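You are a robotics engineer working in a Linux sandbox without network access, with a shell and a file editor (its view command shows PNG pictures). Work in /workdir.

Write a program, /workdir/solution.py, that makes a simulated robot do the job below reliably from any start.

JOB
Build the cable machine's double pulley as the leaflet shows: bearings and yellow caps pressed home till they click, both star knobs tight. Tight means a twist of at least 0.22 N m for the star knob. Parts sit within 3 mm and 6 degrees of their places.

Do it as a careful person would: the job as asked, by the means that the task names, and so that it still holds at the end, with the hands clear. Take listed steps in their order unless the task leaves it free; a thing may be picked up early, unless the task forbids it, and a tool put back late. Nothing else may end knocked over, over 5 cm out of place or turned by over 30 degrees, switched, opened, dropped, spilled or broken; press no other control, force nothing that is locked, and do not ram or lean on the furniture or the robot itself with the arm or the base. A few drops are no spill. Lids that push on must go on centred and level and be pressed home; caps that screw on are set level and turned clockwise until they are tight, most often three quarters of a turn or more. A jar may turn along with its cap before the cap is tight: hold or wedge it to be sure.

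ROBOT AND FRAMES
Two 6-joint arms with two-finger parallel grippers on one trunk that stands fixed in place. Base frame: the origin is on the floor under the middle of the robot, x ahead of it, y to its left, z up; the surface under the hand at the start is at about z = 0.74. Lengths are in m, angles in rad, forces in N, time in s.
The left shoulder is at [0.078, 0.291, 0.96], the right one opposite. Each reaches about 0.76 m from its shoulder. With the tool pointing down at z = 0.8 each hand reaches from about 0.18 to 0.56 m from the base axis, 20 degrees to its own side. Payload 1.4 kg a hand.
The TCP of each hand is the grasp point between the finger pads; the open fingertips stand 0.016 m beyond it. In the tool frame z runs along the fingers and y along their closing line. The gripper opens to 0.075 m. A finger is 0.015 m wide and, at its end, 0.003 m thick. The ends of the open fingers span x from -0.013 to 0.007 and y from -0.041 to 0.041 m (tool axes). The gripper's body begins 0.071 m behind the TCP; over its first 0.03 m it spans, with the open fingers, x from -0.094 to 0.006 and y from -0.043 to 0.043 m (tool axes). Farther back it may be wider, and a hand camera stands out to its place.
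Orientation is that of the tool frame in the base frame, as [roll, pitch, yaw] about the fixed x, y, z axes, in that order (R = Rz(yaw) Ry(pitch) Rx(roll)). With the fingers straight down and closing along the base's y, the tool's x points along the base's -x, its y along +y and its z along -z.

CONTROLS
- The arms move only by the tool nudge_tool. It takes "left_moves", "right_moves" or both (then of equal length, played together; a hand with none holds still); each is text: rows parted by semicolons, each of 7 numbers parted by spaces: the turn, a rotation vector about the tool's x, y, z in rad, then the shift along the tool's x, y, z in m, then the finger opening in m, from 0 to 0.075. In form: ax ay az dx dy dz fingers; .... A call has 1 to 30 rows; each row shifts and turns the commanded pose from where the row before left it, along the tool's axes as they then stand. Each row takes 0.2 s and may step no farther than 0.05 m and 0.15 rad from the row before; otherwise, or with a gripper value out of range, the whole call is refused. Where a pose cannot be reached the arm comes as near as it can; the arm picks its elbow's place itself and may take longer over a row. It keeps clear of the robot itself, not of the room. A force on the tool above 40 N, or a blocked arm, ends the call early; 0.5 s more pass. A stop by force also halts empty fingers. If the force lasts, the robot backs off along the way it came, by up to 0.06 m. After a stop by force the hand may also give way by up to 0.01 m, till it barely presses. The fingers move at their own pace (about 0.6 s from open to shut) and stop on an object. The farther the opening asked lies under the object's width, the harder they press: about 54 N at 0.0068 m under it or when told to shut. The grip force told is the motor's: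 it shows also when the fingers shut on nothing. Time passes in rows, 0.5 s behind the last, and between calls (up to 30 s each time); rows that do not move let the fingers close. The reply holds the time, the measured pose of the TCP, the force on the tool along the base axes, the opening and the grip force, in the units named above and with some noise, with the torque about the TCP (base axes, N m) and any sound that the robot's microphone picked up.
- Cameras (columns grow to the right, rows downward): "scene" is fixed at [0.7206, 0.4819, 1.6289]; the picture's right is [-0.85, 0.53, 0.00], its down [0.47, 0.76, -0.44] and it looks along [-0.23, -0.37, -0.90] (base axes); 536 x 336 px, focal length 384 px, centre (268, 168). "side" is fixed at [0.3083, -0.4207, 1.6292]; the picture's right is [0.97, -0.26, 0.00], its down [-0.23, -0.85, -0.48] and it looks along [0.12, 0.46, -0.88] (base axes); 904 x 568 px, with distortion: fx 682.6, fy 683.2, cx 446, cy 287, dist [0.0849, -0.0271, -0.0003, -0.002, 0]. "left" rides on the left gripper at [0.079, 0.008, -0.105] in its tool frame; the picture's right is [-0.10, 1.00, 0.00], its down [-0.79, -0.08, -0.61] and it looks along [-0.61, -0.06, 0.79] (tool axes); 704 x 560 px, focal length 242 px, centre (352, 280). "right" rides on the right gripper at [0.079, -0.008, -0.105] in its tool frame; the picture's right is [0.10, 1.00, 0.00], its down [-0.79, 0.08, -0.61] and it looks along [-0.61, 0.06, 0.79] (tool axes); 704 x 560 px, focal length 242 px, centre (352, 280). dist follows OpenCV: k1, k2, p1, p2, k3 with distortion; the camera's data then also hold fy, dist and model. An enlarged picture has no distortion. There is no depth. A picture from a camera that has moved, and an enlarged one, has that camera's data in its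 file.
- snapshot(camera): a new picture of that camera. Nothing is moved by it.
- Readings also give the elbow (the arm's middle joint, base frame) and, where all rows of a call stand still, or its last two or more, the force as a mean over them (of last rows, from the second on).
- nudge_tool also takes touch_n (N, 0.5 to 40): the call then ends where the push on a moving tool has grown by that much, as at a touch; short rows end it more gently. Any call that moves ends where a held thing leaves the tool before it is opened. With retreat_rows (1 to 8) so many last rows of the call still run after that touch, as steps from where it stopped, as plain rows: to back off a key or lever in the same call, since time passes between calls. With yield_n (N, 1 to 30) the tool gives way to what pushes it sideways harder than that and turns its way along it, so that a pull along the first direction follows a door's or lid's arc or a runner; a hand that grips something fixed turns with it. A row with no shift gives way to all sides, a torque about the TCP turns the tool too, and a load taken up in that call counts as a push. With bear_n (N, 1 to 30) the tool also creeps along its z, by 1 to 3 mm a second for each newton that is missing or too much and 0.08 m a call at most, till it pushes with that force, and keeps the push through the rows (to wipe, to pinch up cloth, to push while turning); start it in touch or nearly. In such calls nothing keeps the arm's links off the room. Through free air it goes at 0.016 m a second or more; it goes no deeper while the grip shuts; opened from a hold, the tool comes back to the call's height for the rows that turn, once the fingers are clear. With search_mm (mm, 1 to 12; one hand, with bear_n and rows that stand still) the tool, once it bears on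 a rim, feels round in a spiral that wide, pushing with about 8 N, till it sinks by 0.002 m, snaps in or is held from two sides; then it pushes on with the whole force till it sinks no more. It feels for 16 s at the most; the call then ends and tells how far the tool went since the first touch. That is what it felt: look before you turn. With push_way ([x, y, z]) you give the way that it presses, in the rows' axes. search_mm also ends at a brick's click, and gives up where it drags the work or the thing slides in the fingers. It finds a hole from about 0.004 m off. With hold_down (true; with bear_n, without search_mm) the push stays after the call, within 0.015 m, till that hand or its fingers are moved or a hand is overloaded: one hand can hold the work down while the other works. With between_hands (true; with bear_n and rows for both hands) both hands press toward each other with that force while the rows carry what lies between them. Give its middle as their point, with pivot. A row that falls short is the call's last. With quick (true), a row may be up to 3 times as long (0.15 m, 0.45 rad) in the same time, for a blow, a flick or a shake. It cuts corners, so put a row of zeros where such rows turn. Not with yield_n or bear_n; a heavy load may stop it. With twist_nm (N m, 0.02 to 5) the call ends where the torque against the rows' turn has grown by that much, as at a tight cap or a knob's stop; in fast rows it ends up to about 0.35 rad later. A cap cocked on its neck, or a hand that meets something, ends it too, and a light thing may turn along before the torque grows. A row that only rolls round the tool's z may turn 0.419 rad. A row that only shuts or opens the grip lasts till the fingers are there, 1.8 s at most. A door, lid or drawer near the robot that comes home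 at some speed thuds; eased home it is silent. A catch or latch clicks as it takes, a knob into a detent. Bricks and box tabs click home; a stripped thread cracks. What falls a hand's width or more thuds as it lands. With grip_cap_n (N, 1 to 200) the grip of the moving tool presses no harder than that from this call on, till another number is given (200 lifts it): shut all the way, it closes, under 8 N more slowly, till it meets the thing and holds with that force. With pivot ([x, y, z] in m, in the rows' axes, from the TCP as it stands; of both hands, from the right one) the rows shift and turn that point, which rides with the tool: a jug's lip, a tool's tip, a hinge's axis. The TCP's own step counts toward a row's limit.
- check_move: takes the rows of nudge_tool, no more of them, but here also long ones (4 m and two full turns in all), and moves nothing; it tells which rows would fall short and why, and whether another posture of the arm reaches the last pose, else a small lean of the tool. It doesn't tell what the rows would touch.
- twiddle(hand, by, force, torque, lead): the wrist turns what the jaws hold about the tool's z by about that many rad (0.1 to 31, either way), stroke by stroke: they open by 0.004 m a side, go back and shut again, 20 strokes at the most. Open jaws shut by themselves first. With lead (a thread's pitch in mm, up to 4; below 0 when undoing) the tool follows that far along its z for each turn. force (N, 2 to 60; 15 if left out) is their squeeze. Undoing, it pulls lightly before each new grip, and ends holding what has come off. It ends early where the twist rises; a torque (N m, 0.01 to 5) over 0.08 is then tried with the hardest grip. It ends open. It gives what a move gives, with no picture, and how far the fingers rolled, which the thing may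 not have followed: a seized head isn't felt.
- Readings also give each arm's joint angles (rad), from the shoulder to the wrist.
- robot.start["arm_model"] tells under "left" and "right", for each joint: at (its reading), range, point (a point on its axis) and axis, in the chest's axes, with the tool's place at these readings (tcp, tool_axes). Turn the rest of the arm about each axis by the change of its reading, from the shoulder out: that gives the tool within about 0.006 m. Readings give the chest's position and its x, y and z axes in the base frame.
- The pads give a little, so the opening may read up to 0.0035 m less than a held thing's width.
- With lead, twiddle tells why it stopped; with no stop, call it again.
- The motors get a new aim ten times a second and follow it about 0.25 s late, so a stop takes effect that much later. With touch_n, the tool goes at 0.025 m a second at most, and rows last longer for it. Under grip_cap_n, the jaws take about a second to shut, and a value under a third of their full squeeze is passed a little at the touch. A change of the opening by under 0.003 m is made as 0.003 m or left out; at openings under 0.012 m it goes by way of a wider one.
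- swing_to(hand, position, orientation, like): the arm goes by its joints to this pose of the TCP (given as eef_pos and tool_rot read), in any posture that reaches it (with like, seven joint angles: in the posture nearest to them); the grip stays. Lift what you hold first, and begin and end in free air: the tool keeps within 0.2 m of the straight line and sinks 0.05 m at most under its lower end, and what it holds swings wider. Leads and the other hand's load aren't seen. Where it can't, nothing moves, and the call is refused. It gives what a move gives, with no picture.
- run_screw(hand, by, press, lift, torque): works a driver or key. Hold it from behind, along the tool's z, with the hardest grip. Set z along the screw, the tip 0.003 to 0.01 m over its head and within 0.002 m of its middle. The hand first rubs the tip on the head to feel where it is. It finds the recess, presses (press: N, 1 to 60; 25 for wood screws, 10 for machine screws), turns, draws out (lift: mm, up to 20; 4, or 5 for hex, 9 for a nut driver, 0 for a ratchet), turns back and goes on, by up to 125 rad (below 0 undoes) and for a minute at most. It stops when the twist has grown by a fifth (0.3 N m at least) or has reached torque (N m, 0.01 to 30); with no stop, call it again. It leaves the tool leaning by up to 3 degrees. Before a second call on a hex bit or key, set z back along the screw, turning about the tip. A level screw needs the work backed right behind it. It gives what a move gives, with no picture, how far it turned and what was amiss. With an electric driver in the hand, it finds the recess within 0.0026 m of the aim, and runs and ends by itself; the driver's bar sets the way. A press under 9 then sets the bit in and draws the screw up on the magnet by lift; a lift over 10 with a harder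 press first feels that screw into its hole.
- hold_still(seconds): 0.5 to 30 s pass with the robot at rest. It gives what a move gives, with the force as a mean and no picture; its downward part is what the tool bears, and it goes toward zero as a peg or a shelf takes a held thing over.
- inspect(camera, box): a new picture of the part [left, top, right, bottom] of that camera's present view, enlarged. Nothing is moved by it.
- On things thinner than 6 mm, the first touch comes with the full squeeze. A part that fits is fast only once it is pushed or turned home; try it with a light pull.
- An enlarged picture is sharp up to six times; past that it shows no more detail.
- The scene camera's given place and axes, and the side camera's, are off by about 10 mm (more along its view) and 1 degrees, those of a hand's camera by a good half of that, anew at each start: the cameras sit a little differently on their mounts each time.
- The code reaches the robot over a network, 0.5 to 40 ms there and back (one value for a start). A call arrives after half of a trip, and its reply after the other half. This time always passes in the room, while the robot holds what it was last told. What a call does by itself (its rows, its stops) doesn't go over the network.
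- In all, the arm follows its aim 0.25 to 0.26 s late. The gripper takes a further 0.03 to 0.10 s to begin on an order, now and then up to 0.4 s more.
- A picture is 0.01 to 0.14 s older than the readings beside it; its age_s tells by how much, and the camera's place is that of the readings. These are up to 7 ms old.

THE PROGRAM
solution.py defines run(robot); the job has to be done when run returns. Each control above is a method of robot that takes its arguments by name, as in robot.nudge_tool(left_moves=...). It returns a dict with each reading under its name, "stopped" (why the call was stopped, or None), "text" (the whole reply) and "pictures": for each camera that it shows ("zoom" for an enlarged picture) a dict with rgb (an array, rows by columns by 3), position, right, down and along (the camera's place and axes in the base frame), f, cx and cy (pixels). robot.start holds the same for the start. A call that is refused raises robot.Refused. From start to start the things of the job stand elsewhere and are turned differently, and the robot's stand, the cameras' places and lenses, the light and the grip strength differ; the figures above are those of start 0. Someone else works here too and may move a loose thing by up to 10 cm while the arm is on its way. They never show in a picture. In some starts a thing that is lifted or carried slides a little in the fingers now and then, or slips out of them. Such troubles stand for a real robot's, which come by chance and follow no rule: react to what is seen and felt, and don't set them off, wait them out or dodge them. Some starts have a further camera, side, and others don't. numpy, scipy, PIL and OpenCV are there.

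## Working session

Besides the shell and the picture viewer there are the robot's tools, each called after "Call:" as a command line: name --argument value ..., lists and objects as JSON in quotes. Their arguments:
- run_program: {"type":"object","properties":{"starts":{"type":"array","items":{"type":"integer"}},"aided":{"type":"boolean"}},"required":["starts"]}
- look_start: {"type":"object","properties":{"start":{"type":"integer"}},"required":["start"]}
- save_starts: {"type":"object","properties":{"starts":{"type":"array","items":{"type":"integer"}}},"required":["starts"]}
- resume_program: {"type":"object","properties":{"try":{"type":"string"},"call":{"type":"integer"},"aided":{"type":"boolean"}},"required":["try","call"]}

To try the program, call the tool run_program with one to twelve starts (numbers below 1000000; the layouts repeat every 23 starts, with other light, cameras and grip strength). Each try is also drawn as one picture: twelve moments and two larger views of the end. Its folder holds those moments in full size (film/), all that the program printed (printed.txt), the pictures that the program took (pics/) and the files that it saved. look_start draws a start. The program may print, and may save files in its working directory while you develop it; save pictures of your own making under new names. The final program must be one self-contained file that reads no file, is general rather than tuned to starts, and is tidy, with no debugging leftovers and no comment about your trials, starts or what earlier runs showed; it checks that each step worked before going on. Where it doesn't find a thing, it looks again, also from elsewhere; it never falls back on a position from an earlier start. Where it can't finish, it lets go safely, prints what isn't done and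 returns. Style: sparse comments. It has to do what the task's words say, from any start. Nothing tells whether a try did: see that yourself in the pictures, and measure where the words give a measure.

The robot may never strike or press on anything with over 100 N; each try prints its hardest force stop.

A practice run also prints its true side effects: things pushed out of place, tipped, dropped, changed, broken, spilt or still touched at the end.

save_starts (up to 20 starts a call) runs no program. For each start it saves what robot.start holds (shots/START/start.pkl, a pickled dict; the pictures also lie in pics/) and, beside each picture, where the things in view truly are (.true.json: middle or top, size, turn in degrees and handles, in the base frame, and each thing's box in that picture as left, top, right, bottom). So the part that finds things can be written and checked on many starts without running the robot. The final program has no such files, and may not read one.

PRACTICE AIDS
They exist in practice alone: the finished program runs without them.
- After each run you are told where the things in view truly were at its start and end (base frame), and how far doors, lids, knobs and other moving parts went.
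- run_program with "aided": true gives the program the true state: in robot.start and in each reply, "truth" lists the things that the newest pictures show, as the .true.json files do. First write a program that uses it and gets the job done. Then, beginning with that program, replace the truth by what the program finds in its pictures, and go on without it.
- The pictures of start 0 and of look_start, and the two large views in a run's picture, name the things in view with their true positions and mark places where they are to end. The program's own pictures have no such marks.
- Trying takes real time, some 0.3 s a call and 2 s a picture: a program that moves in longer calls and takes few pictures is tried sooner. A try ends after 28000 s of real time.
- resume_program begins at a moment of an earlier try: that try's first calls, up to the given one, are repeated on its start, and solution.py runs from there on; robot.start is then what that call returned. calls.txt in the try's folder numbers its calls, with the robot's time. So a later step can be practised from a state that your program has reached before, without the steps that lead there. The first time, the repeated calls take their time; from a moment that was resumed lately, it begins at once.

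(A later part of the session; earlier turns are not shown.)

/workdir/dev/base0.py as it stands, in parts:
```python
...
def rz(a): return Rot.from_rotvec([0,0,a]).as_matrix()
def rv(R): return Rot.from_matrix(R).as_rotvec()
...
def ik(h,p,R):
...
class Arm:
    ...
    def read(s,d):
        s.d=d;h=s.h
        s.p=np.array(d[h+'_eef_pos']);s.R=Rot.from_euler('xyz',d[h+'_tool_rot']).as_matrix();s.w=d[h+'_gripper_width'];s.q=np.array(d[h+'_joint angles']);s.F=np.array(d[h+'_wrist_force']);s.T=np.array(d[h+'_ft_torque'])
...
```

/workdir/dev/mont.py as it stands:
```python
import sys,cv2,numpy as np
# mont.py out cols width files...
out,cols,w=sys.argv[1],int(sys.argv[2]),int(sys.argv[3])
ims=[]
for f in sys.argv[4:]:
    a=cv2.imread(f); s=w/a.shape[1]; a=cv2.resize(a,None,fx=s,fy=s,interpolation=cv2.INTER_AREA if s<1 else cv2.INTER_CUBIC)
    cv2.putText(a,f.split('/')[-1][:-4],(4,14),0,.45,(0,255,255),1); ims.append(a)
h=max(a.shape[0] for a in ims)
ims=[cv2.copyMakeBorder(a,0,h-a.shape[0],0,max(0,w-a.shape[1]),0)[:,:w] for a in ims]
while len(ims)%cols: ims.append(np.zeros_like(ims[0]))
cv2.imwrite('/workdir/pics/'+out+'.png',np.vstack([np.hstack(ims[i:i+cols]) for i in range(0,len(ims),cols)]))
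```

View /workdir/pics/a.png

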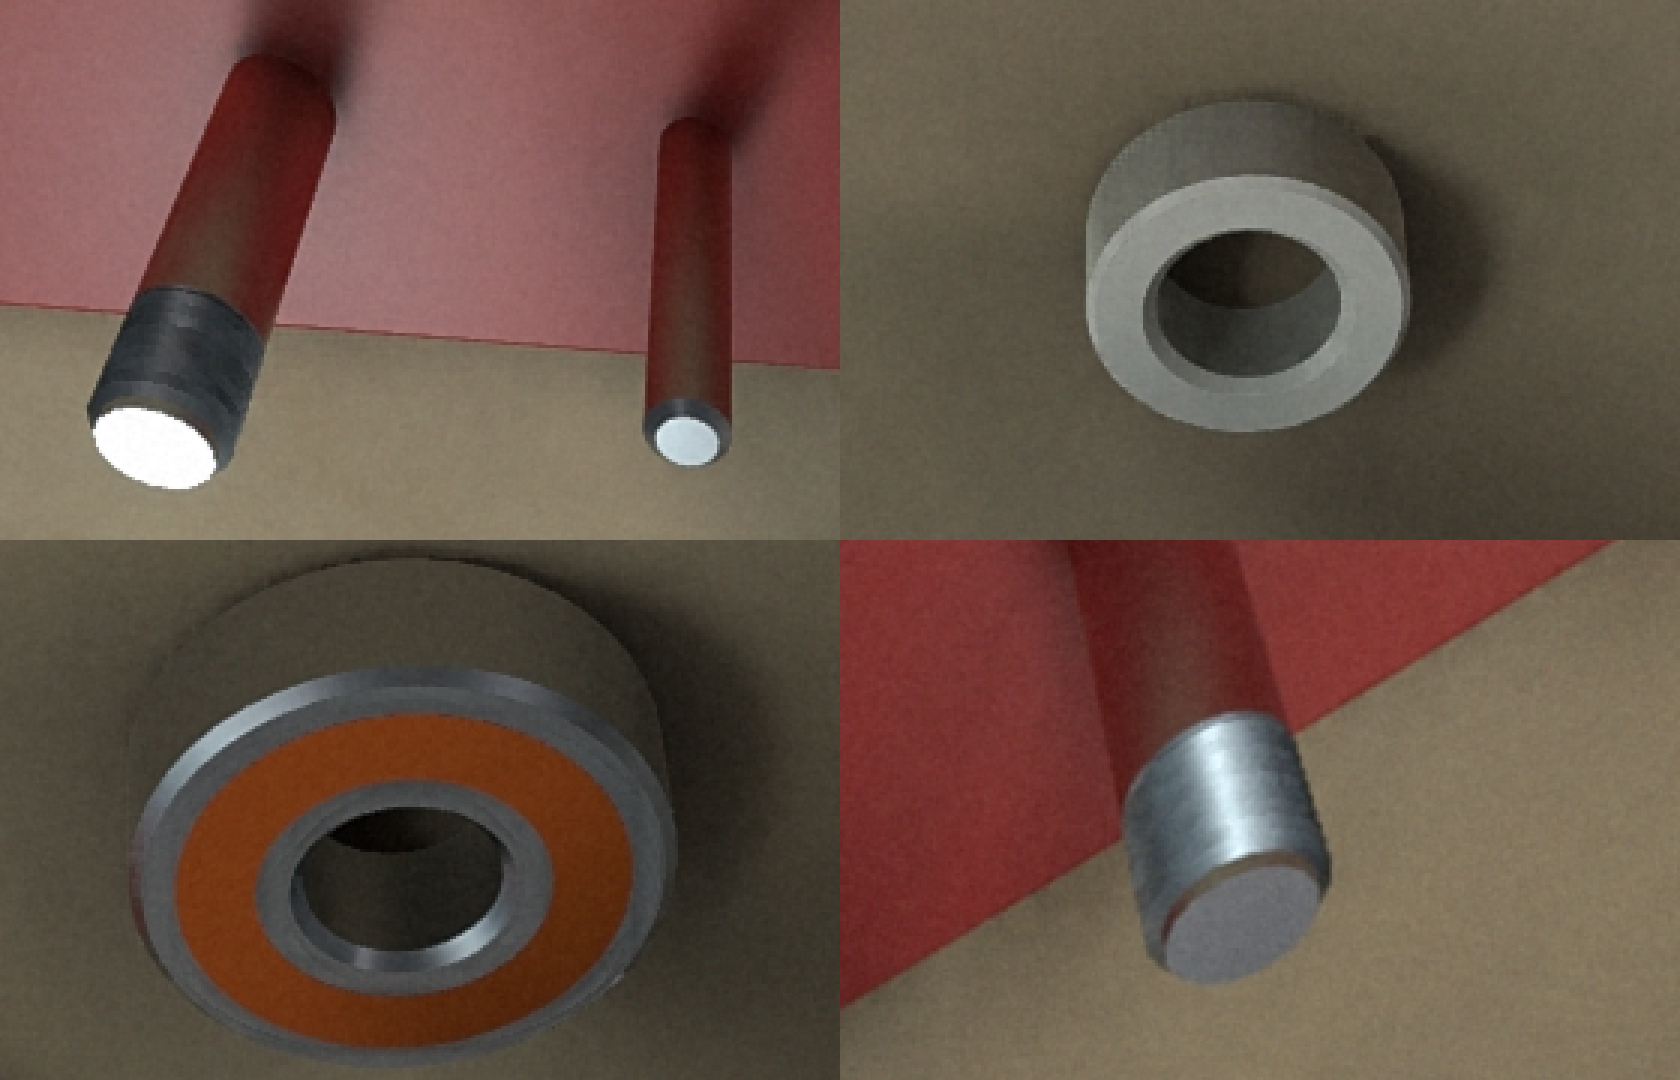

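```bash
cd /workdir/dev; cat > vis0.py <<'E'
exec(open('/workdir/dev/base0.py').read())
def pose(R,p):
    T=np.eye(4);T[:3,:3]=R;T[:3,3]=p;return T
def inv(T): return pose(T[:3,:3].T,-T[:3,:3].T@T[:3,3])
def app(T,P): return P@T[:3,:3].T+T[:3,3]
def ex(w): return Rot.from_rotvec(w).as_matrix()
class View:
    def __init__(s,pic,rgb):
        s.f=pic['f'];s.c=np.array([pic['cx']-.5,pic['cy']-.5]);s.rgb=rgb
        R=np.array([pic['right'],pic['down'],pic['along']]).T
        U,_,V=np.linalg.svd(R);s.T=pose(U@V,pic['position'])
        l=np.log(cv2.GaussianBlur(rgb.astype(np.float32),(0,0),.8)+12)
        s.feat=np.dstack([l.mean(2),1.6*(l[...,0]-l[...,1]),1.6*(l[...,1]-l[...,2])])
    def proj(s,X): return s.c+s.f*X[...,:2]/np.maximum(X[...,2:],1e-3)
TAGS={}
def ring(x,y,r,z,tag,n=32,sense=1):
    a=np.arange(n)*2*np.pi/n;N=np.c_[np.cos(a),np.sin(a),0*a]
    return np.array([x,y,z])+r*N,np.c_[-N[:,1],N[:,0],0*a],sense*N,[tag]*n
def line(a,b,N,tag,n):
    a,b=np.array(a,float),np.array(b,float);t=(np.arange(n)[:,None]+.5)/n
    return a+(b-a)*t,np.tile((b-a)/np.linalg.norm(b-a),(n,1)),np.tile(np.array(N,float),(n,1)),[tag]*n
def flanks(x,y,r,z0,z1,c,tag,n):
    a=np.arctan2(c[1]-y,c[0]-x);b=np.arccos(min(1,r/np.hypot(c[0]-x,c[1]-y)));o=[]
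    for t in (a-b,a+b):
        N=np.array([np.cos(t),np.sin(t),0]);o.append(line([x,y,z0]+r*N,[x,y,z1]+r*N,N,tag,n))
    return o
def cat(E): return [np.concatenate([e[k] for e in E]) for k in range(4)]
STEPS=np.r_[np.arange(.0005,.004,.0007),np.arange(.004,.12,.002)]
def rays(P,c):
    d=c-P;return P[:,None]+STEPS[:,None]*(d/np.linalg.norm(d,axis=1)[:,None])[:,None]
def incyl(X,cyl,m=-.0002):
    o=np.zeros(X.shape[:-1],bool)
    for x,y,ri,ro,z0,z1 in cyl:
        r=np.hypot(X[...,0]-x,X[...,1]-y);o|=(r<ro+m)&((r>ri-m)|(ri==0))&(X[...,2]>z0-m)&(X[...,2]<z1+m)
    return o
POL={'red':(0,1,0),'lit':(1,0,0),'dark':(-1,0,0),'blue':(0,-.7,-.7),'yel':(0,0,1),'org':(0,.7,.7)}
def search(v,u,n,tags,reach,pol):
    st=max(1,reach/16);s=np.arange(-reach-st,reach+1.5*st,st);t=np.c_[-n[:,1],n[:,0]]
    f=v.feat if st<1.5 else cv2.GaussianBlur(v.feat,(0,0),st*.6)
    prof=0
    for k in (-1.5,0,1.5):
        X=(u[:,None]+s[:,None]*n[:,None]+k*t[:,None]).astype(np.float32)
        prof=prof+cv2.remap(f,X[...,0],X[...,1],cv2.INTER_LINEAR,borderMode=cv2.BORDER_REPLICATE)/3
    g=prof[:,:-2]-prof[:,2:]
    W=np.array([POL.get(pol.get(t),(0,0,0)) for t in tags],float)
    r=np.where(W.any(1)[:,None],np.maximum(np.einsum('ijk,ik->ij',g,W),0),np.linalg.norm(g,axis=2))
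    a,b,c=r[:,:-2],r[:,1:-1],r[:,2:]
    pk=(b>=a)&(b>c)
    pos=s[2:-2]+st*np.clip(.5*(a-c)/np.minimum(a-2*b+c,-1e-9),-.5,.5)
    return pos,np.where(pk,np.clip((b-.035)/.12,0,None)**.5,0)
def fit(v,model,T,reaches,pol,hide=None,prior=(.1,.03)):
    T0=T.copy()
    for reach in reaches:
        c=inv(T)[:3,3];E,cyl=model(c);P,D,N,tags=cat(E)
        X=app(T,P);u=v.proj(X)
        t=v.proj(app(T,P+1e-4*D))-u;n=np.c_[t[:,1],-t[:,0]]/np.linalg.norm(t,axis=1)[:,None]
        n*=np.sign(np.sum(n*(v.proj(app(T,P+1e-4*N))-u),1))[:,None]
        Y=rays(P,c)
        ok=~incyl(Y,cyl).any(1)&(X[:,2]>.01)&(u>3).all(1)&(u<np.array(v.rgb.shape[1::-1])-4).all(1)
        if hide: ok&=~hide(app(T,Y)).any(1)
        idx=np.flatnonzero(ok);P,u,n,tags=P[ok],u[ok],n[ok],tags[ok]
        pos,amp=search(v,u,n,tags,reach,pol);I=np.arange(len(P))
        for sg in np.geomspace(reach*.6,max(.8,reach*.2),5):
            X=app(T,P);d=np.sum((v.proj(X)-u)*n,1)
            k=np.argmax(np.minimum(amp,1.6)*np.exp(-.5*((pos-d[:,None])/sg)**2),1)
            e=pos[I,k]-d;w=np.minimum(amp[I,k],1)/(1+(e/(.6*sg))**2)**2
            G=v.f/X[:,2:]*np.c_[n,-np.sum(n*X[:,:2],1)/X[:,2]]
            J=np.c_[np.cross(X-T[:3,3],G),G]
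            L=np.diag([prior[0]**-2]*3+[prior[1]**-2]*3);x0=np.r_[rv(T[:3,:3]@T0[:3,:3].T),T[:3,3]-T0[:3,3]]
            H=J.T@(J*w[:,None])/(2*sg)**2
            dx=np.linalg.solve(H+L,J.T@(w*e)/(2*sg)**2-L@x0)
            T=pose(ex(dx[:3])@T[:3,:3],T[:3,3]+dx[3:])
    return T,dict(idx=idx,u=u+n*pos[I,k][:,None],n=n,w=w,e=e,tags=tags,P=P,H=H,q=np.mean((np.abs(e)<1.2)&(amp[I,k]>.3)))
def draw(v,T,o,name=None,sc=1):
    im=cv2.resize(v.rgb[:,:,::-1],None,fx=sc,fy=sc,interpolation=cv2.INTER_CUBIC)
    for p,w in zip(v.proj(app(T,o['P'])),o['w']): cv2.circle(im,tuple(np.int32(((p+.5)*sc-.5)*16)),16,(0,255,0) if w>.3 else (255,0,255),-1,cv2.LINE_AA,4)
    if name: cv2.imwrite(name,im)
    return im
def mount(h):
    sg=1 if h=='left' else -1
    al=np.array([-.61,-.06*sg,.79]);al/=np.linalg.norm(al);r=np.array([-.1*sg,1,0]);r-=al*(r@al);r/=np.linalg.norm(r)
    return pose(np.c_[r,np.cross(al,r),al],[.079,.008*sg,-.105])
def fingers(X,g,m=.003):
    x,y,z=X[...,0],np.abs(X[...,1])-g/2,.016-X[...,2]
    return (z>-m)&(x<.006+m)&(x>-.006-z-m)&(y>-m)&(y<.003+.5*z+m)|(z>.075)&(x<.006+m)&(y<.06)
def load(run,pre=''):
    for l in pickle.load(open(run+'/log.pkl','rb')):
        if l['name'].startswith(pre): yield l,View(l['pic'],cv2.imread(f"{run}/{l['name']}.png")[:,:,::-1])
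E
cat > cal1.py <<'E'
from vis0 import *
from scipy.optimize import least_squares
dims=dict(L=.092,W=.028,t=.005,a=.04,p=.08,ra=.005,rp=.004,ha=.06,hp=.056,ta=.0038,tp=.0028,ca=.0012,cp=.0012,th=.047)
def plate(d):
    def m(c):
        E=[];cyl=[]
        C=np.array([[1,1],[-1,1],[-1,-1],[1,-1]])*[d['L'],d['W']]
        for i in range(4):
            a,b=C[i],C[(i+1)%4];N=np.r_[(a+b)/np.linalg.norm(a+b),0];z=0 if (c[:2]-a)@N[:2]>0 else d['t']
            E.append(line([*a,z],[*b,z],N,'out',50 if i%2==0 else 24))
        for x,k in ((-d['p'],'p'),(-d['a'],'a'),(0,'p'),(d['a'],'a'),(d['p'],'p')):
            r,h=d['r'+k],d['h'+k]
            E+=flanks(x,0,r,.01,h-.003,c,'fl'+k,10)+[ring(x,0,d['t'+k],h,'top'+k,20),ring(x,0,r,h-d['c'+k],'ch'+k,16)]
            cyl+=[(x,0,0,r,0,h-d['c'+k]),(x,0,0,d['t'+k],0,h)]
        return E,cyl
    return m
pol={'out':'red'}
data=[]
for run in ('../runs/007_start0','../runs/007_start2'):
  for l,v in load(run,'pl_'):
    tr=[t for t in l['truth'] if t['name']=='axle plate'][0]
    Tp=pose(rz(np.radians(tr['yaw'])),[*tr['centre'][:2],.74])
    T0=inv(v.T)@Tp
    red=cv2.resize((v.feat[...,1]>.5).astype(np.float32),None,fx=.25,fy=.25,interpolation=cv2.INTER_AREA)
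    m=np.zeros_like(red);cv2.fillPoly(m,[np.int32(v.proj(app(T0,np.array([[1,1,0],[-1,1,0],[-1,-1,0],[1,-1,0]])*[.092,.028,0]+[0,0,.003]))/4)],1)
    cc=cv2.matchTemplate(cv2.copyMakeBorder(red*2-1,20,20,20,20,0),m,cv2.TM_CCORR);dy,dx=np.unravel_index(cc.argmax(),cc.shape)
    T0=pose(ex(np.array([-(dy-20)*4,(dx-20)*4,0])/v.f*.8),[0,0,0])@T0
    X=mount(l['h'])
    hide=lambda Y:fingers(app(X,Y),l['w'],.008)
    T,o=fit(v,lambda c:(plate(dims)(c)[0][:4],[]),T0,[40,20],pol,hide)
    data.append([l,v,T,hide,Tp,run])
names=list(dims)
for it in range(3):
    O=[]
    for D in data:
        D[2],o=fit(D[1],plate(dims),D[2],[[14,8,5],[6,4],[4,3]][it],pol,D[3]);O.append(o)
    print(np.round([o['q'] for o in O],2))
    # Schur: dims update
    A=0;b=0
    for D,o in zip(data,O):
        T=D[2];v=D[1];c=inv(T)[:3,3]
        res=lambda d,T:np.sum((v.proj(app(T,cat(plate(d)(c)[0])[0][o['idx']]))-o['u'])*o['n'],1)
        r=res(dims,T);J=[]
        for k in names: J.append((res({**dims,k:dims[k]+1e-5},T)-r)/1e-5)
        for k in range(6):
            dx=np.eye(6)[k]*1e-5;J.append((res(dims,pose(ex(dx[:3])@T[:3,:3],T[:3,3]+dx[3:]))-r)/1e-5)
        J=np.array(J).T;w=o['w']*(o['q']>.4);H=J.T@(J*w[:,None])+1e-6*np.eye(len(names)+6);g=J.T@(w*r);n=len(names)
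        S=H[:n,n:]@np.linalg.inv(H[n:,n:]);A=A+H[:n,:n]-S@H[n:,:n];b=b+g[:n]-S@g[n:]
    A=A+np.diag([1e14 if k=='L' else 1e4 for k in names])
    for k,dx in zip(names,-np.linalg.solve(A,b)): dims[k]+=dx
    print({k:round(float(x)*1e3,2) for k,x in dims.items()})
for i,(D,o) in enumerate(zip(data,O)): draw(D[1],D[2],o,f'/tmp/f{i:02d}.png')
pickle.dump([(D[0],D[1].T,D[2],D[4],D[5],o['q'],o['H']) for D,o in zip(data,O)],open('cal1.pkl','wb'))
E
time python3 cal1.py; python3 mont.py m 3 640 /tmp/f0[0-2].png /tmp/f1[6-8].png
```

```text
[0.55 0.69 0.46 0.49 0.47 0.54 0.77 0.5  0.68 0.53 0.57 0.78 0.75 0.43 0.75 0.49 0.49 0.5  0.61 0.75 0.46 0.62 0.63 0.53 0.49 0.57 0.66 0.53 0.58 0.55 0.68 0.59 0.79
 0.49 0.7  0.6  0.71 0.6  0.46 0.73 0.73 0.84 0.47 0.43 0.52 0.45 0.53 0.54 0.48 0.44 0.8  0.59 0.82 0.55 0.74 0.56 0.46 0.56 0.8  0.53 0.59 0.59 0.62 0.79]
{'L': 92.0, 'W': 27.93, 't': 4.97, 'a': 40.07, 'p': 80.11, 'ra': 4.98, 'rp': 3.97, 'ha': 59.99, 'hp': 55.96, 'ta': 3.84, 'tp': 2.79, 'ca': 1.21, 'cp': 1.23, 'th': 47.0}
[0.58 0.71 0.48 0.55 0.54 0.57 0.78 0.58 0.68 0.58 0.59 0.75 0.76 0.5  0.77 0.49 0.51 0.57 0.68 0.76 0.47 0.65 0.65 0.54 0.54 0.61 0.72 0.53 0.59 0.56 0.68 0.64 0.82
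 0.51 0.71 0.62 0.74 0.65 0.49 0.74 0.74 0.85 0.53 0.48 0.57 0.57 0.53 0.56 0.49 0.44 0.8  0.63 0.82 0.56 0.75 0.66 0.61 0.58 0.85 0.59 0.59 0.63 0.68 0.8 ]
{'L': 92.0, 'W': 27.89, 't': 5.01, 'a': 40.13, 'p': 80.22, 'ra': 4.97, 'rp': 3.94, 'ha': 60.03, 'hp': 55.98, 'ta': 3.87, 'tp': 2.78, 'ca': 1.2, 'cp': 1.26, 'th': 47.0}
[0.6  0.74 0.5  0.57 0.55 0.58 0.78 0.59 0.71 0.58 0.58 0.74 0.86 0.55 0.77 0.49 0.5  0.56 0.7  0.77 0.49 0.66 0.67 0.55 0.55 0.66 0.76 0.54 0.62 0.61 0.71 0.64 0.83
 0.53 0.73 0.63 0.74 0.65 0.51 0.74 0.75 0.85 0.54 0.49 0.58 0.6  0.53 0.57 0.49 0.44 0.79 0.62 0.84 0.56 0.75 0.67 0.61 0.61 0.86 0.59 0.59 0.65 0.7  0.8 ]
{'L': 92.0, 'W': 27.86, 't': 5.04, 'a': 40.2, 'p': 80.31, 'ra': 4.96, 'rp': 3.92, 'ha': 60.04, 'hp': 55.97, 'ta': 3.9, 'tp': 2.77, 'ca': 1.19, 'cp': 1.28, 'th': 47.0}
real	0m8.783s
user	0m8.323s
sys	0m0.482s
```

View /workdir/pics/m.png

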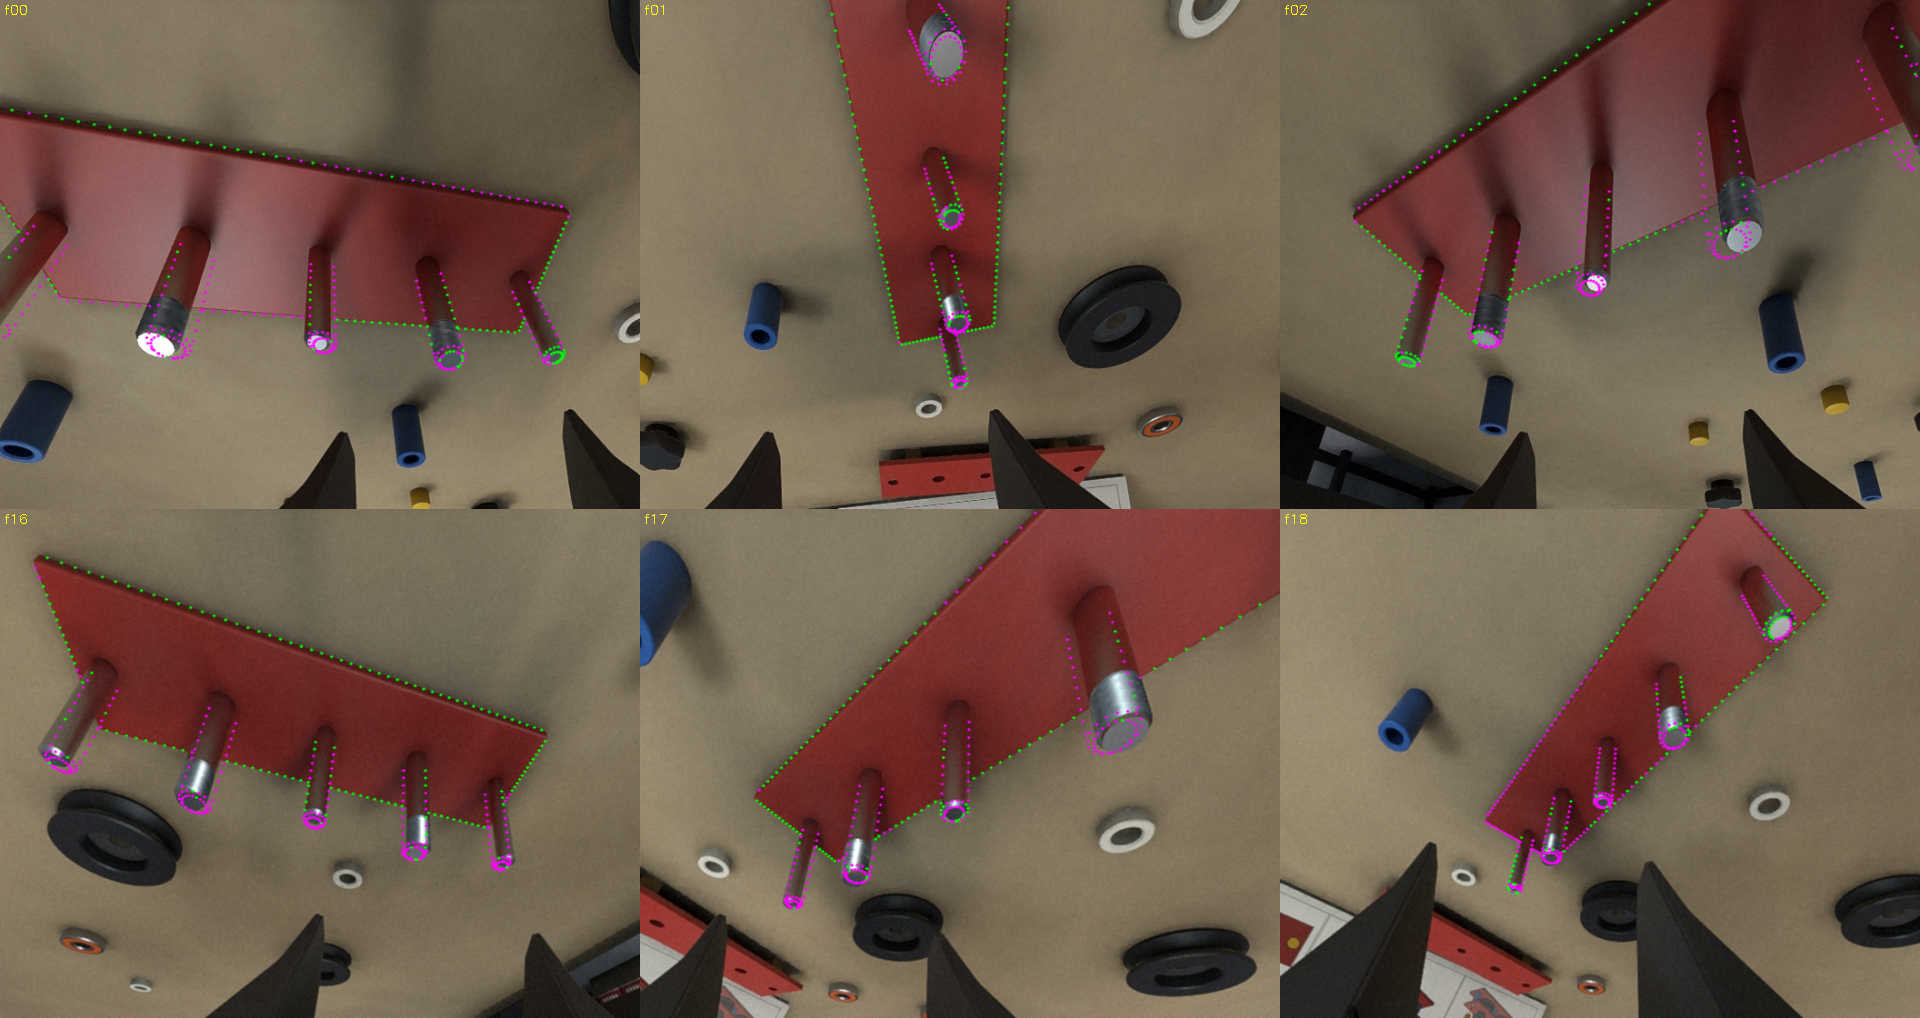

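```bash
cd /workdir/dev; sed -i 's/a=.04,p=.08,/a=.0413,p=.0826,/; s/for it in range(3):/for it in range(12):/; s/\[\[14,8,5\],\[6,4\],\[4,3\]\]\[it\]/[[14,10],[12],[10],[10],[8],[8],[6],[6],[5],[4],[4],[4]][it]/; s/print(np.round(\[o\[.q.\] for o in O\],2))/print(np.round(np.percentile([o["q"] for o in O],[0,10,50,90]),2))/' cal1.py; python3 cal1.py | tail -8;  python3 mont.py m 3 640 /tmp/f0[0-2].png /tmp/f1[6-8].png
```

```text
[0.52 0.87 0.92 0.95]
{'L': 92.0, 'W': 27.79, 't': 3.27, 'a': 41.15, 'p': 81.28, 'ra': 4.9, 'rp': 3.84, 'ha': 58.87, 'hp': 53.87, 'ta': 3.94, 'tp': 2.71, 'ca': 2.32, 'cp': 1.4, 'th': 47.0}
[0.49 0.87 0.92 0.94]
{'L': 92.0, 'W': 27.79, 't': 3.26, 'a': 41.15, 'p': 81.28, 'ra': 4.9, 'rp': 3.84, 'ha': 58.86, 'hp': 53.86, 'ta': 3.93, 'tp': 2.71, 'ca': 2.33, 'cp': 1.39, 'th': 47.0}
[0.5  0.87 0.92 0.95]
{'L': 92.0, 'W': 27.79, 't': 3.26, 'a': 41.15, 'p': 81.28, 'ra': 4.9, 'rp': 3.84, 'ha': 58.85, 'hp': 53.85, 'ta': 3.93, 'tp': 2.71, 'ca': 2.33, 'cp': 1.39, 'th': 47.0}
[0.49 0.87 0.92 0.94]
{'L': 92.0, 'W': 27.79, 't': 3.26, 'a': 41.16, 'p': 81.28, 'ra': 4.9, 'rp': 3.84, 'ha': 58.85, 'hp': 53.84, 'ta': 3.93, 'tp': 2.71, 'ca': 2.34, 'cp': 1.38, 'th': 47.0}
```

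View /workdir/pics/m.png

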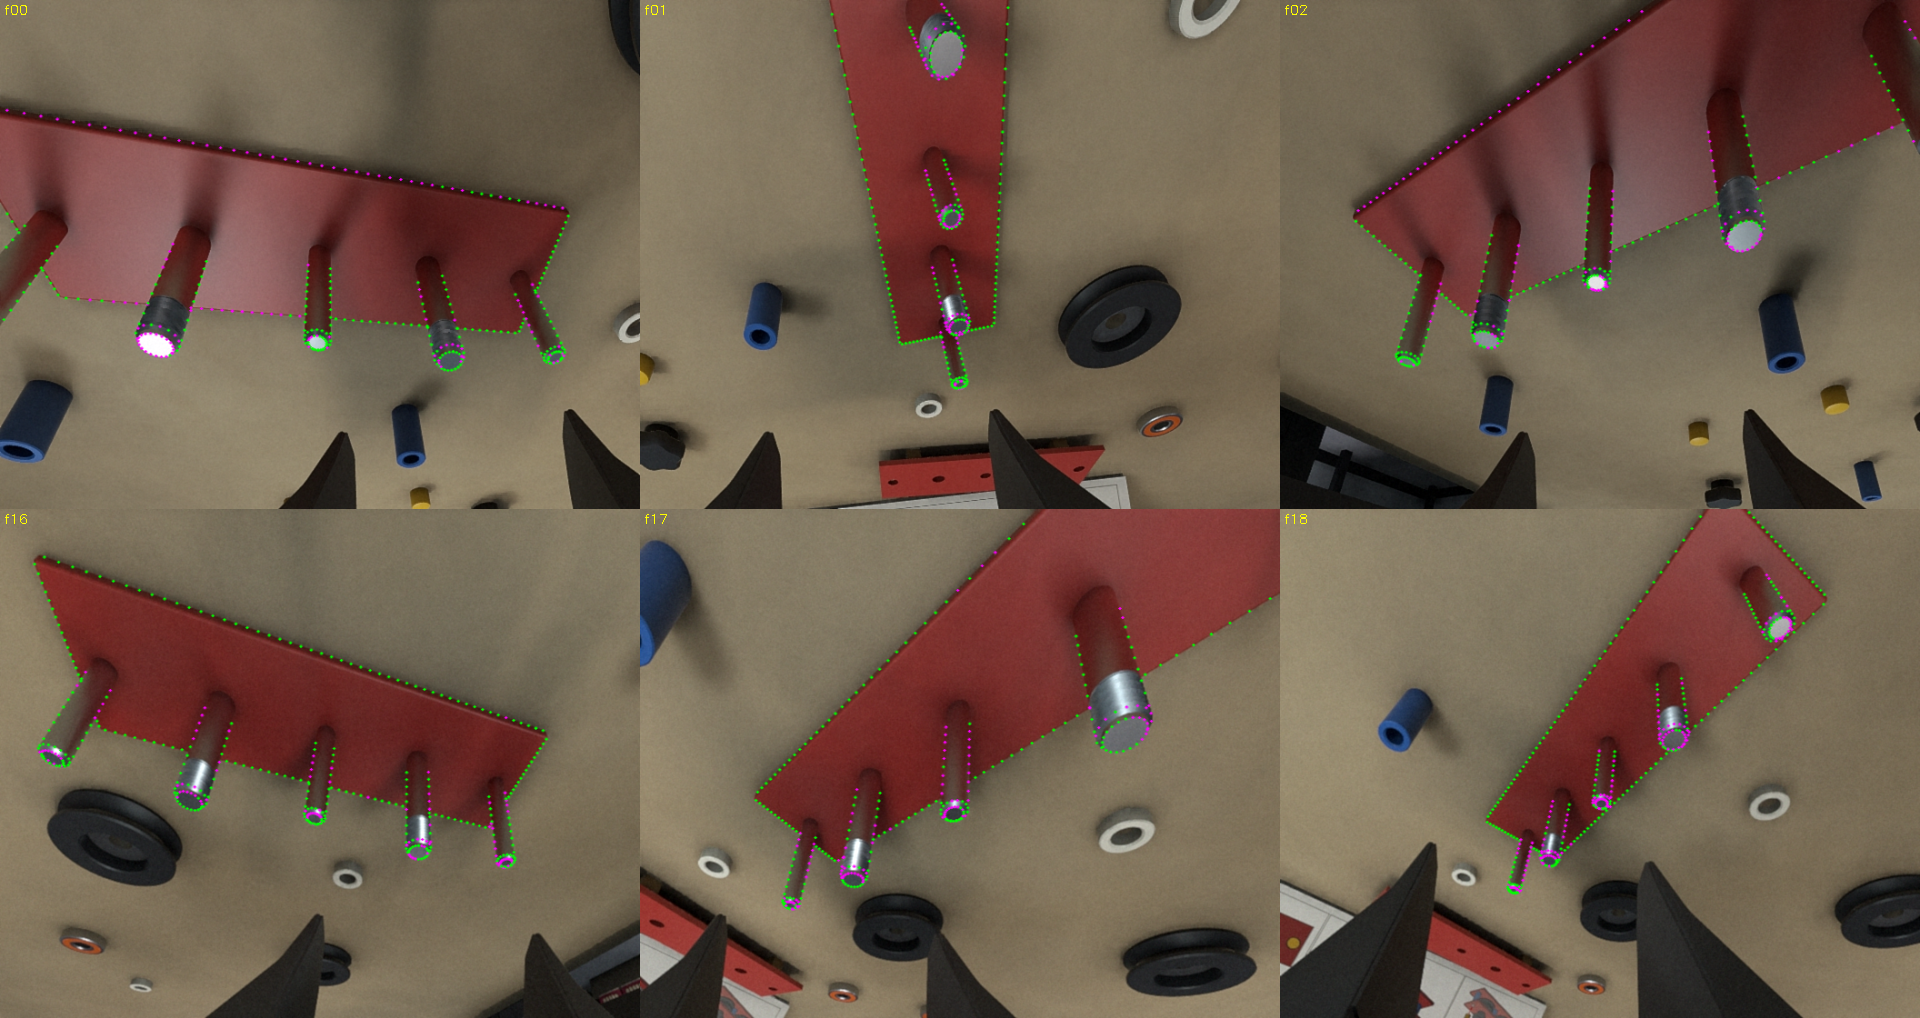

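```bash
cd /workdir/dev; python3 - <<'E'
s=open('vis0.py').read()
s=s.replace("""        l=np.log(cv2.GaussianBlur(rgb.astype(np.float32),(0,0),.8)+12)
        s.feat=np.dstack([l.mean(2),1.6*(l[...,0]-l[...,1]),1.6*(l[...,1]-l[...,2])])
""","""        l=cv2.GaussianBlur(rgb.astype(np.float32),(0,0),.7)
        s.feat=np.dstack([l.mean(2),1.2*(l[...,0]-l[...,1]),1.2*(l[...,1]-l[...,2])])
        s.red=np.log((l[...,0]+12)/(l[...,1]+12))
""")
s=s.replace("""    return pos,np.where(pk,np.clip((b-.035)/.12,0,None)**.5,0)""","""    b=b/(prof[:,2:-2,0]+20)
    return pos,np.where(pk,np.clip((b-.025)/.1,0,None)**.5,0)""")
open('vis0.py','w').write(s)
s=open('cal1.py').read()
s=s.replace("v.feat[...,1]>.5","v.red>.32")
s=s.replace("""z=0 if (c[:2]-a)@N[:2]>0 else d['t']
            E.append(line([*a,z],[*b,z],N,'out',50 if i%2==0 else 24))""","""near=(c[:2]-a)@N[:2]>0;z=d['t']
            E.append(line([*a,z],[*b,z],N,'crease' if near else 'out',50 if i%2==0 else 24))
            if near and fine: E.append(line([*a,0],[*b,0],N,'foot',25 if i%2==0 else 12))""")
s=s.replace("def plate(d):","def plate(d,fine=True):").replace("plate(dims)(c)[0][:4]","plate(dims,False)(c)[0][:4]").replace("pol={'out':'red'}","pol={'out':'red','crease':'rl','foot':'dark'};POL['rl']=(.7,.7,0)")
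s=s.replace("a=.0413,p=.0826","a=.0412,p=.0813").replace("hp=.056","hp=.055").replace("t=.005","t=.0045")
open('cal1.py','w').write(s)
E
python3 cal1.py | tail -4
cat > cal2.py <<'E'
from vis0 import *
from scipy.optimize import least_squares
D=pickle.load(open('cal1.pkl','rb'))
for run in ('start0','start2'):
  for h in ('left','right'):
    d=[x for x in D if x[4].endswith(run) and x[0]['h']==h and x[5]>.8]
    print(run,h,len(d))
    for l,Tc,T,Tp,_,q,H in d:
        E=Tp@inv(T); 
        Tt=E@inv(mount(h))
        qt=ik(h,Tt[:3,3],Tt[:3,:3]);qr=ik(h,l['p'],l['R'])
        f=lambda v:' '.join('%6.1f'%x for x in v)
        print('  q',f(np.degrees(qr[[0,1,3,4,5,6]])),'| dq',f((qt-qr)[[0,1,3,4,5,6]]*1e3),'| dp',f((Tt[:3,3]-l['p'])*1e3),'| dr',f(np.degrees(rv(Tt[:3,:3]@l['R'].T))))
print(inv(pose(l['R'],l['p']))@Tc,mount(h))
E
python3 cal2.py
```

```text
[0.3  0.88 0.92 0.96]
{'L': 92.0, 'W': 27.86, 't': 3.86, 'a': 41.11, 'p': 81.23, 'ra': 4.86, 'rp': 3.87, 'ha': 59.44, 'hp': 54.44, 'ta': 3.95, 'tp': 2.7, 'ca': 0.96, 'cp': 1.34, 'th': 47.0}
[0.29 0.88 0.92 0.95]
{'L': 92.0, 'W': 27.86, 't': 3.86, 'a': 41.11, 'p': 81.22, 'ra': 4.87, 'rp': 3.87, 'ha': 59.44, 'hp': 54.44, 'ta': 3.95, 'tp': 2.7, 'ca': 0.95, 'cp': 1.33, 'th': 47.0}
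start0 left 14
  q   32.6   37.6   89.6   30.7   84.9  -31.6 | dq    5.2   36.2  -30.9   32.7   10.8  -55.5 | dp    0.1    1.6   -8.7 | dr    2.5    0.7   -3.0
  q   35.0   40.0   75.7   46.6  101.1   34.5 | dq   -6.0   53.1  -60.4   47.9   -4.1  -58.8 | dp    2.1    3.8   -8.9 | dr    2.3    2.0   -2.9
  q   34.9   43.5   77.5   48.0   95.9   -9.3 | dq   -2.2   42.2  -41.2   38.7    4.0  -54.9 | dp    1.1    4.1   -7.6 | dr    2.1    1.7   -2.9
  q   28.1   37.2   82.1   45.4   74.9  -20.6 | dq    5.1   36.0  -33.5   35.6   10.3  -51.0 | dp   -0.2    1.7   -7.8 | dr    1.8    0.7   -2.9
  q   36.6   27.7  100.3   28.6   90.6  -11.8 | dq    4.4   41.8  -33.0   32.4    5.8  -56.5 | dp    0.5    1.5   -9.1 | dr    2.7    1.0   -3.1
  q   31.0   34.0   91.2   39.0   99.1   53.7 | dq   -4.3   53.1  -60.4   46.1  -10.0  -62.4 | dp    1.4    1.3   -8.0 | dr    1.7    2.2   -3.3
  q   30.4   27.6   97.5   36.9   83.1  -24.7 | dq    6.4   34.0  -23.2   26.4    9.9  -51.3 | dp   -0.4    1.4   -8.0 | dr    2.1    0.8   -3.0
  q   27.6   53.7   57.7   62.8   88.0   44.0 | dq    0.7   66.6  -95.6   68.6   -4.5  -56.1 | dp   -0.1    0.9   -6.8 | dr    1.0    1.9   -3.3
  q   35.6   29.0   95.3   48.5   82.3  -47.9 | dq    0.9   24.6   -6.1   14.5   13.7  -51.6 | dp    0.1    4.2   -7.3 | dr    1.8    0.6   -2.9
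  q   33.0   32.3   91.8   41.6   84.8  -43.3 | dq    5.3   29.6  -16.6   22.5    8.2  -53.2 | dp   -0.9    1.5   -7.9 | dr    1.9    0.8   -3.2
  q   25.6   37.8   86.9   53.6   96.5   58.5 | dq   -4.4   48.7  -53.7   35.7   -9.8  -58.3 | dp    1.4    1.0   -6.0 | dr    0.5    2.1   -3.1
  q   27.8   30.8   96.1   47.2  103.1   61.8 | dq  -11.2   49.7  -48.5   34.5  -12.0  -61.3 | dp    1.6    3.3   -7.1 | dr    1.0    2.7   -2.8
  q   26.8   25.6  108.2   16.1   79.6   -9.9 | dq    7.0   39.7  -37.0   37.2    9.3  -52.3 | dp    0.7    0.4   -8.7 | dr    2.5    0.7   -2.7
  q   30.7   25.8   98.1   41.8   94.4   31.9 | dq   -4.6   46.9  -45.9   39.0   -5.6  -57.7 | dp    1.5    2.7   -6.7 | dr    1.7    2.0   -3.0
start0 right 16
  q   44.0   49.4   63.2   59.6   63.3  -64.3 | dq   15.4  -31.8   60.7  -68.0   41.9   70.2 | dp   -1.6    0.9   -1.5 | dr   -0.9   -1.6   -3.1
  q   44.6   55.5   57.9   40.7   95.8   -3.3 | dq    9.4  -40.1   77.0  -58.2   43.9   60.0 | dp   -2.6   -1.8    1.4 | dr    0.6   -1.7   -3.6
  q   46.2   60.4   41.4   67.2   99.8   10.4 | dq   10.7  -56.3  107.3  -70.5   41.9   63.7 | dp   -2.3   -0.7    0.5 | dr    0.2   -2.4   -3.4
  q   47.1   46.4   74.9   32.1  104.7   36.2 | dq   12.9  -31.0   61.6  -42.3   40.7   63.1 | dp   -4.1   -1.4    0.4 | dr    0.9   -1.5   -3.4
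  q   46.2   52.0   61.1   39.3   82.1   -8.0 | dq   15.3  -36.4   70.7  -58.2   48.9   60.1 | dp   -3.7    0.3    0.2 | dr    0.1   -1.3   -3.5
  q   44.1   46.9   72.1   30.8  100.2   14.5 | dq   15.7  -33.8   65.1  -48.9   42.8   58.8 | dp   -5.3    0.1    1.1 | dr    0.9   -1.5   -3.2
  q   52.0   55.2   58.2   55.7  121.2   59.9 | dq   21.4  -35.7   71.7  -40.5   37.7   75.8 | dp   -6.2    1.8    0.6 | dr    1.2   -2.7   -2.8
  q   46.5   47.3   69.6   54.0   76.0  -68.7 | dq   17.0  -27.2   52.4  -62.4   40.0   68.1 | dp   -1.9    1.6   -0.1 | dr   -0.2   -2.0   -3.2
  q   42.2   40.0   79.6   31.8   84.5   -5.2 | dq   15.2  -32.1   56.8  -48.1   44.1   57.8 | dp   -4.3    0.0    0.9 | dr    0.3   -1.2   -3.2
  q   48.4   47.0   65.9   42.4   71.5  -39.4 | dq   16.9  -30.7   58.6  -58.7   48.2   63.8 | dp   -3.2    1.0   -0.0 | dr   -0.1   -1.2   -3.4
  q   43.2   43.2   76.7   32.9  101.0   30.3 | dq   15.2  -34.4   63.3  -45.0   41.0   61.1 | dp   -4.9   -0.2    1.1 | dr    0.8   -1.5   -3.3
  q   45.2   57.3   46.5   67.9   78.6  -60.9 | dq   11.0  -45.3   86.7  -78.6   40.4   67.9 | dp   -0.4   -0.1    0.3 | dr   -0.1   -2.2   -3.5
  q   41.6   48.7   73.1   28.3   77.3  -15.5 | dq   13.0  -29.6   59.7  -54.3   48.5   59.3 | dp   -3.0   -0.7   -0.2 | dr   -0.0   -1.0   -3.5
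  q   50.9   51.6   64.0   43.3   94.3  -10.2 | dq   15.6  -32.3   64.2  -55.6   46.1   62.5 | dp   -3.6    0.5    0.5 | dr    0.6   -2.0   -3.4
  q   42.7   59.2   42.5   70.0   84.2   13.4 | dq    8.3  -58.9  111.7  -74.7   44.7   64.5 | dp   -1.2   -2.0   -1.1 | dr   -0.8   -2.0   -3.6
  q   45.0   52.8   59.5   39.4   98.6    2.8 | dq   10.0  -36.6   73.1  -55.3   45.2   63.2 | dp   -2.7   -1.6    0.6 | dr    0.8   -1.6   -3.8
start2 left 16
  q   29.1   52.2   63.4   42.2   84.7  -31.6 | dq    7.9  -31.8   65.0  -42.2   10.9   -6.2 | dp   -5.2    0.5   -1.0 | dr    0.4   -0.8   -0.5
  q   31.1   59.1   40.3   62.1  101.3   34.4 | dq    9.7  -47.3   95.6  -61.2    3.0    2.5 | dp   -4.9   -2.6   -1.0 | dr   -0.3   -0.7   -0.4
  q   28.0   58.1   53.1   63.3   61.1  -69.8 | dq    5.6  -32.7   69.6  -46.3   23.7   -8.7 | dp   -2.6    2.8   -2.9 | dr    0.9   -1.3   -0.6
  q   30.9   62.7   41.6   64.0   96.1   -9.6 | dq    4.5  -53.1  105.5  -63.3    5.7   -1.6 | dp   -4.5    1.2   -0.7 | dr   -0.0   -0.7   -0.3
  q   25.1   54.6   52.4   58.0   74.8  -20.4 | dq    3.9  -38.7   76.4  -45.1   12.1   -5.9 | dp   -4.4    2.3   -1.5 | dr    0.5   -0.8   -0.4
  q   32.5   41.3   78.3   37.2   90.7  -12.1 | dq    9.6  -26.7   53.4  -35.7    8.8   -3.1 | dp   -5.9    0.1   -1.2 | dr    0.2   -0.7   -0.5
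  q   27.6   48.7   65.8   49.8   99.3   54.0 | dq   14.8  -24.0   45.6  -37.0    0.9    1.4 | dp   -4.9   -5.7    0.0 | dr   -0.4   -0.8   -0.8
  q   27.3   41.5   75.4   44.9   83.3  -24.3 | dq    8.8  -26.9   49.1  -28.7   12.8   -5.2 | dp   -5.4    0.7   -0.6 | dr    0.5   -0.7   -0.6
  q   31.7   41.9   72.9   56.6   82.2  -48.5 | dq    5.5  -29.3   51.1  -32.0   18.7   -4.3 | dp   -3.2    2.9    0.0 | dr    0.6   -1.1   -0.4
  q   29.3   46.9   67.2   51.4   85.0  -43.2 | dq    6.4  -30.3   58.1  -37.6   10.9   -6.7 | dp   -4.3    1.2   -0.6 | dr    0.3   -0.9   -0.6
  q   23.0   52.9   59.9   65.6   96.8   59.7 | dq   13.3  -26.5   48.8  -42.6   -0.1    3.9 | dp   -2.8   -5.6   -0.3 | dr   -0.5   -1.1   -0.5
  q   24.8   45.3   72.5   57.0  103.2   62.8 | dq    9.1  -19.3   37.1  -34.6   -0.4    3.8 | dp   -2.2   -3.7   -0.7 | dr   -0.5   -0.9   -0.3
  q   24.1   37.8   88.6   23.1   79.8   -9.3 | dq    9.7  -22.3   42.0  -25.9   10.6   -5.2 | dp   -6.0   -0.4   -0.7 | dr    0.4   -0.6   -0.5
  q   27.2   39.8   75.8   50.3   94.6   32.4 | dq    8.7  -25.9   45.1  -33.0    2.3    0.7 | dp   -4.4   -1.8   -0.1 | dr   -0.3   -0.8   -0.4
  q   28.4   49.2   61.7   65.7  122.3   70.5 | dq    8.9  -21.4   44.8  -41.2   -1.4    4.4 | dp   -1.8   -4.1   -1.7 | dr   -0.6   -1.0   -0.3
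  q   25.2   56.3   47.7   67.6   92.2   66.2 | dq   14.8  -29.6   55.4  -43.0    3.9    4.1 | dp   -3.6   -6.0    0.2 | dr   -0.3   -1.0   -0.6
start2 right 15
  q   41.4   57.5   52.5   42.4  104.3   36.0 | dq   11.8  -14.2   19.6  -14.1   -1.5    6.1 | dp   -4.7    5.5    2.5 | dr    0.6   -0.3    0.4
  q   40.4   60.1   44.1   65.1   76.2  -68.8 | dq    5.0  -58.7  105.9  -63.9    7.4    9.9 | dp   -4.7   -2.0    1.8 | dr    0.3   -0.8   -0.3
  q   36.6   51.8   59.4   40.4   84.0   -5.1 | dq   11.0  -30.0   48.2  -29.7    4.6    5.3 | dp   -5.8    2.5    2.4 | dr    0.3   -0.5    0.2
  q   42.6   63.3   34.4   57.0   72.1  -39.5 | dq   10.3  -64.9  119.2  -68.3    9.2    6.6 | dp   -6.2    0.6    2.2 | dr    0.2   -0.7    0.0
  q   37.6   55.7   54.8   42.8  100.7   30.2 | dq    7.8  -19.1   29.5  -19.7   -1.8    6.0 | dp   -3.7    3.4    2.3 | dr    0.6   -0.3    0.2
  q   36.4   60.3   49.1   39.4   77.9  -14.7 | dq    9.5  -41.3   70.6  -40.3    7.1    4.9 | dp   -6.1    1.2    2.8 | dr    0.2   -0.6    0.1
  q   45.8   63.9   33.5   56.0  105.5   14.8 | dq   13.4  -22.6   40.3  -24.6    0.6    9.9 | dp   -5.8    5.5    1.3 | dr    0.5   -0.2    0.3
  q   45.3   51.2   63.7   36.2  100.9    7.6 | dq   13.2  -14.2   23.0  -15.3    4.1    9.1 | dp   -5.7    4.2    1.3 | dr    0.4   -0.3    0.2
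  q   40.0   56.6   50.4   43.6   76.1  -11.0 | dq    7.8  -36.3   60.6  -38.0    5.6    4.7 | dp   -4.7    0.9    2.7 | dr    0.3   -0.6    0.1
  q   39.8   62.4   40.3   57.9   82.2  -44.6 | dq   10.4  -60.4  111.4  -65.2    3.1    8.6 | dp   -7.1    1.2    1.7 | dr    0.5   -0.6    0.1
  q   38.8   57.6   50.0   49.8   94.0   21.5 | dq   10.6  -19.0   29.6  -20.7   -1.3    7.6 | dp   -4.4    4.7    2.1 | dr    0.6   -0.3    0.2
  q   48.2   64.0   41.6   52.8  114.9   47.6 | dq    9.0    2.8  -11.1    3.5   -3.4    9.3 | dp   -3.0    5.6    1.6 | dr    0.6   -0.1    0.1
  q   39.7   49.1   67.7   38.9   81.4   -8.0 | dq    8.9  -26.5   41.4  -27.6    7.3    8.9 | dp   -4.5    1.2    2.2 | dr    0.3   -0.6   -0.1
  q   40.1   56.1   55.5   44.4   82.2  -20.0 | dq    8.4  -34.4   57.9  -36.5    4.1    8.0 | dp   -5.2    1.2    2.4 | dr    0.4   -0.5   -0.0
  q   43.8   68.8   28.9   70.2   80.2  -67.7 | dq    9.3  -87.4  169.4  -96.6    6.3    9.1 | dp   -6.3   -0.2    1.1 | dr    0.4   -0.7   -0.0
[[ 0.0963 -0.7885 -0.6074  0.079 ]
 [ 0.9953  0.0767  0.0582 -0.0075]
 [ 0.0007 -0.6102  0.7923 -0.106 ]
 [ 0.      0.      0.      1.    ]] [[ 0.0989 -0.7862 -0.6101  0.079 ]
 [ 0.9951  0.0786  0.06   -0.008 ]
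 [ 0.0008 -0.613   0.7901 -0.105 ]
 [ 0.      0.      0.      1.    ]]
```

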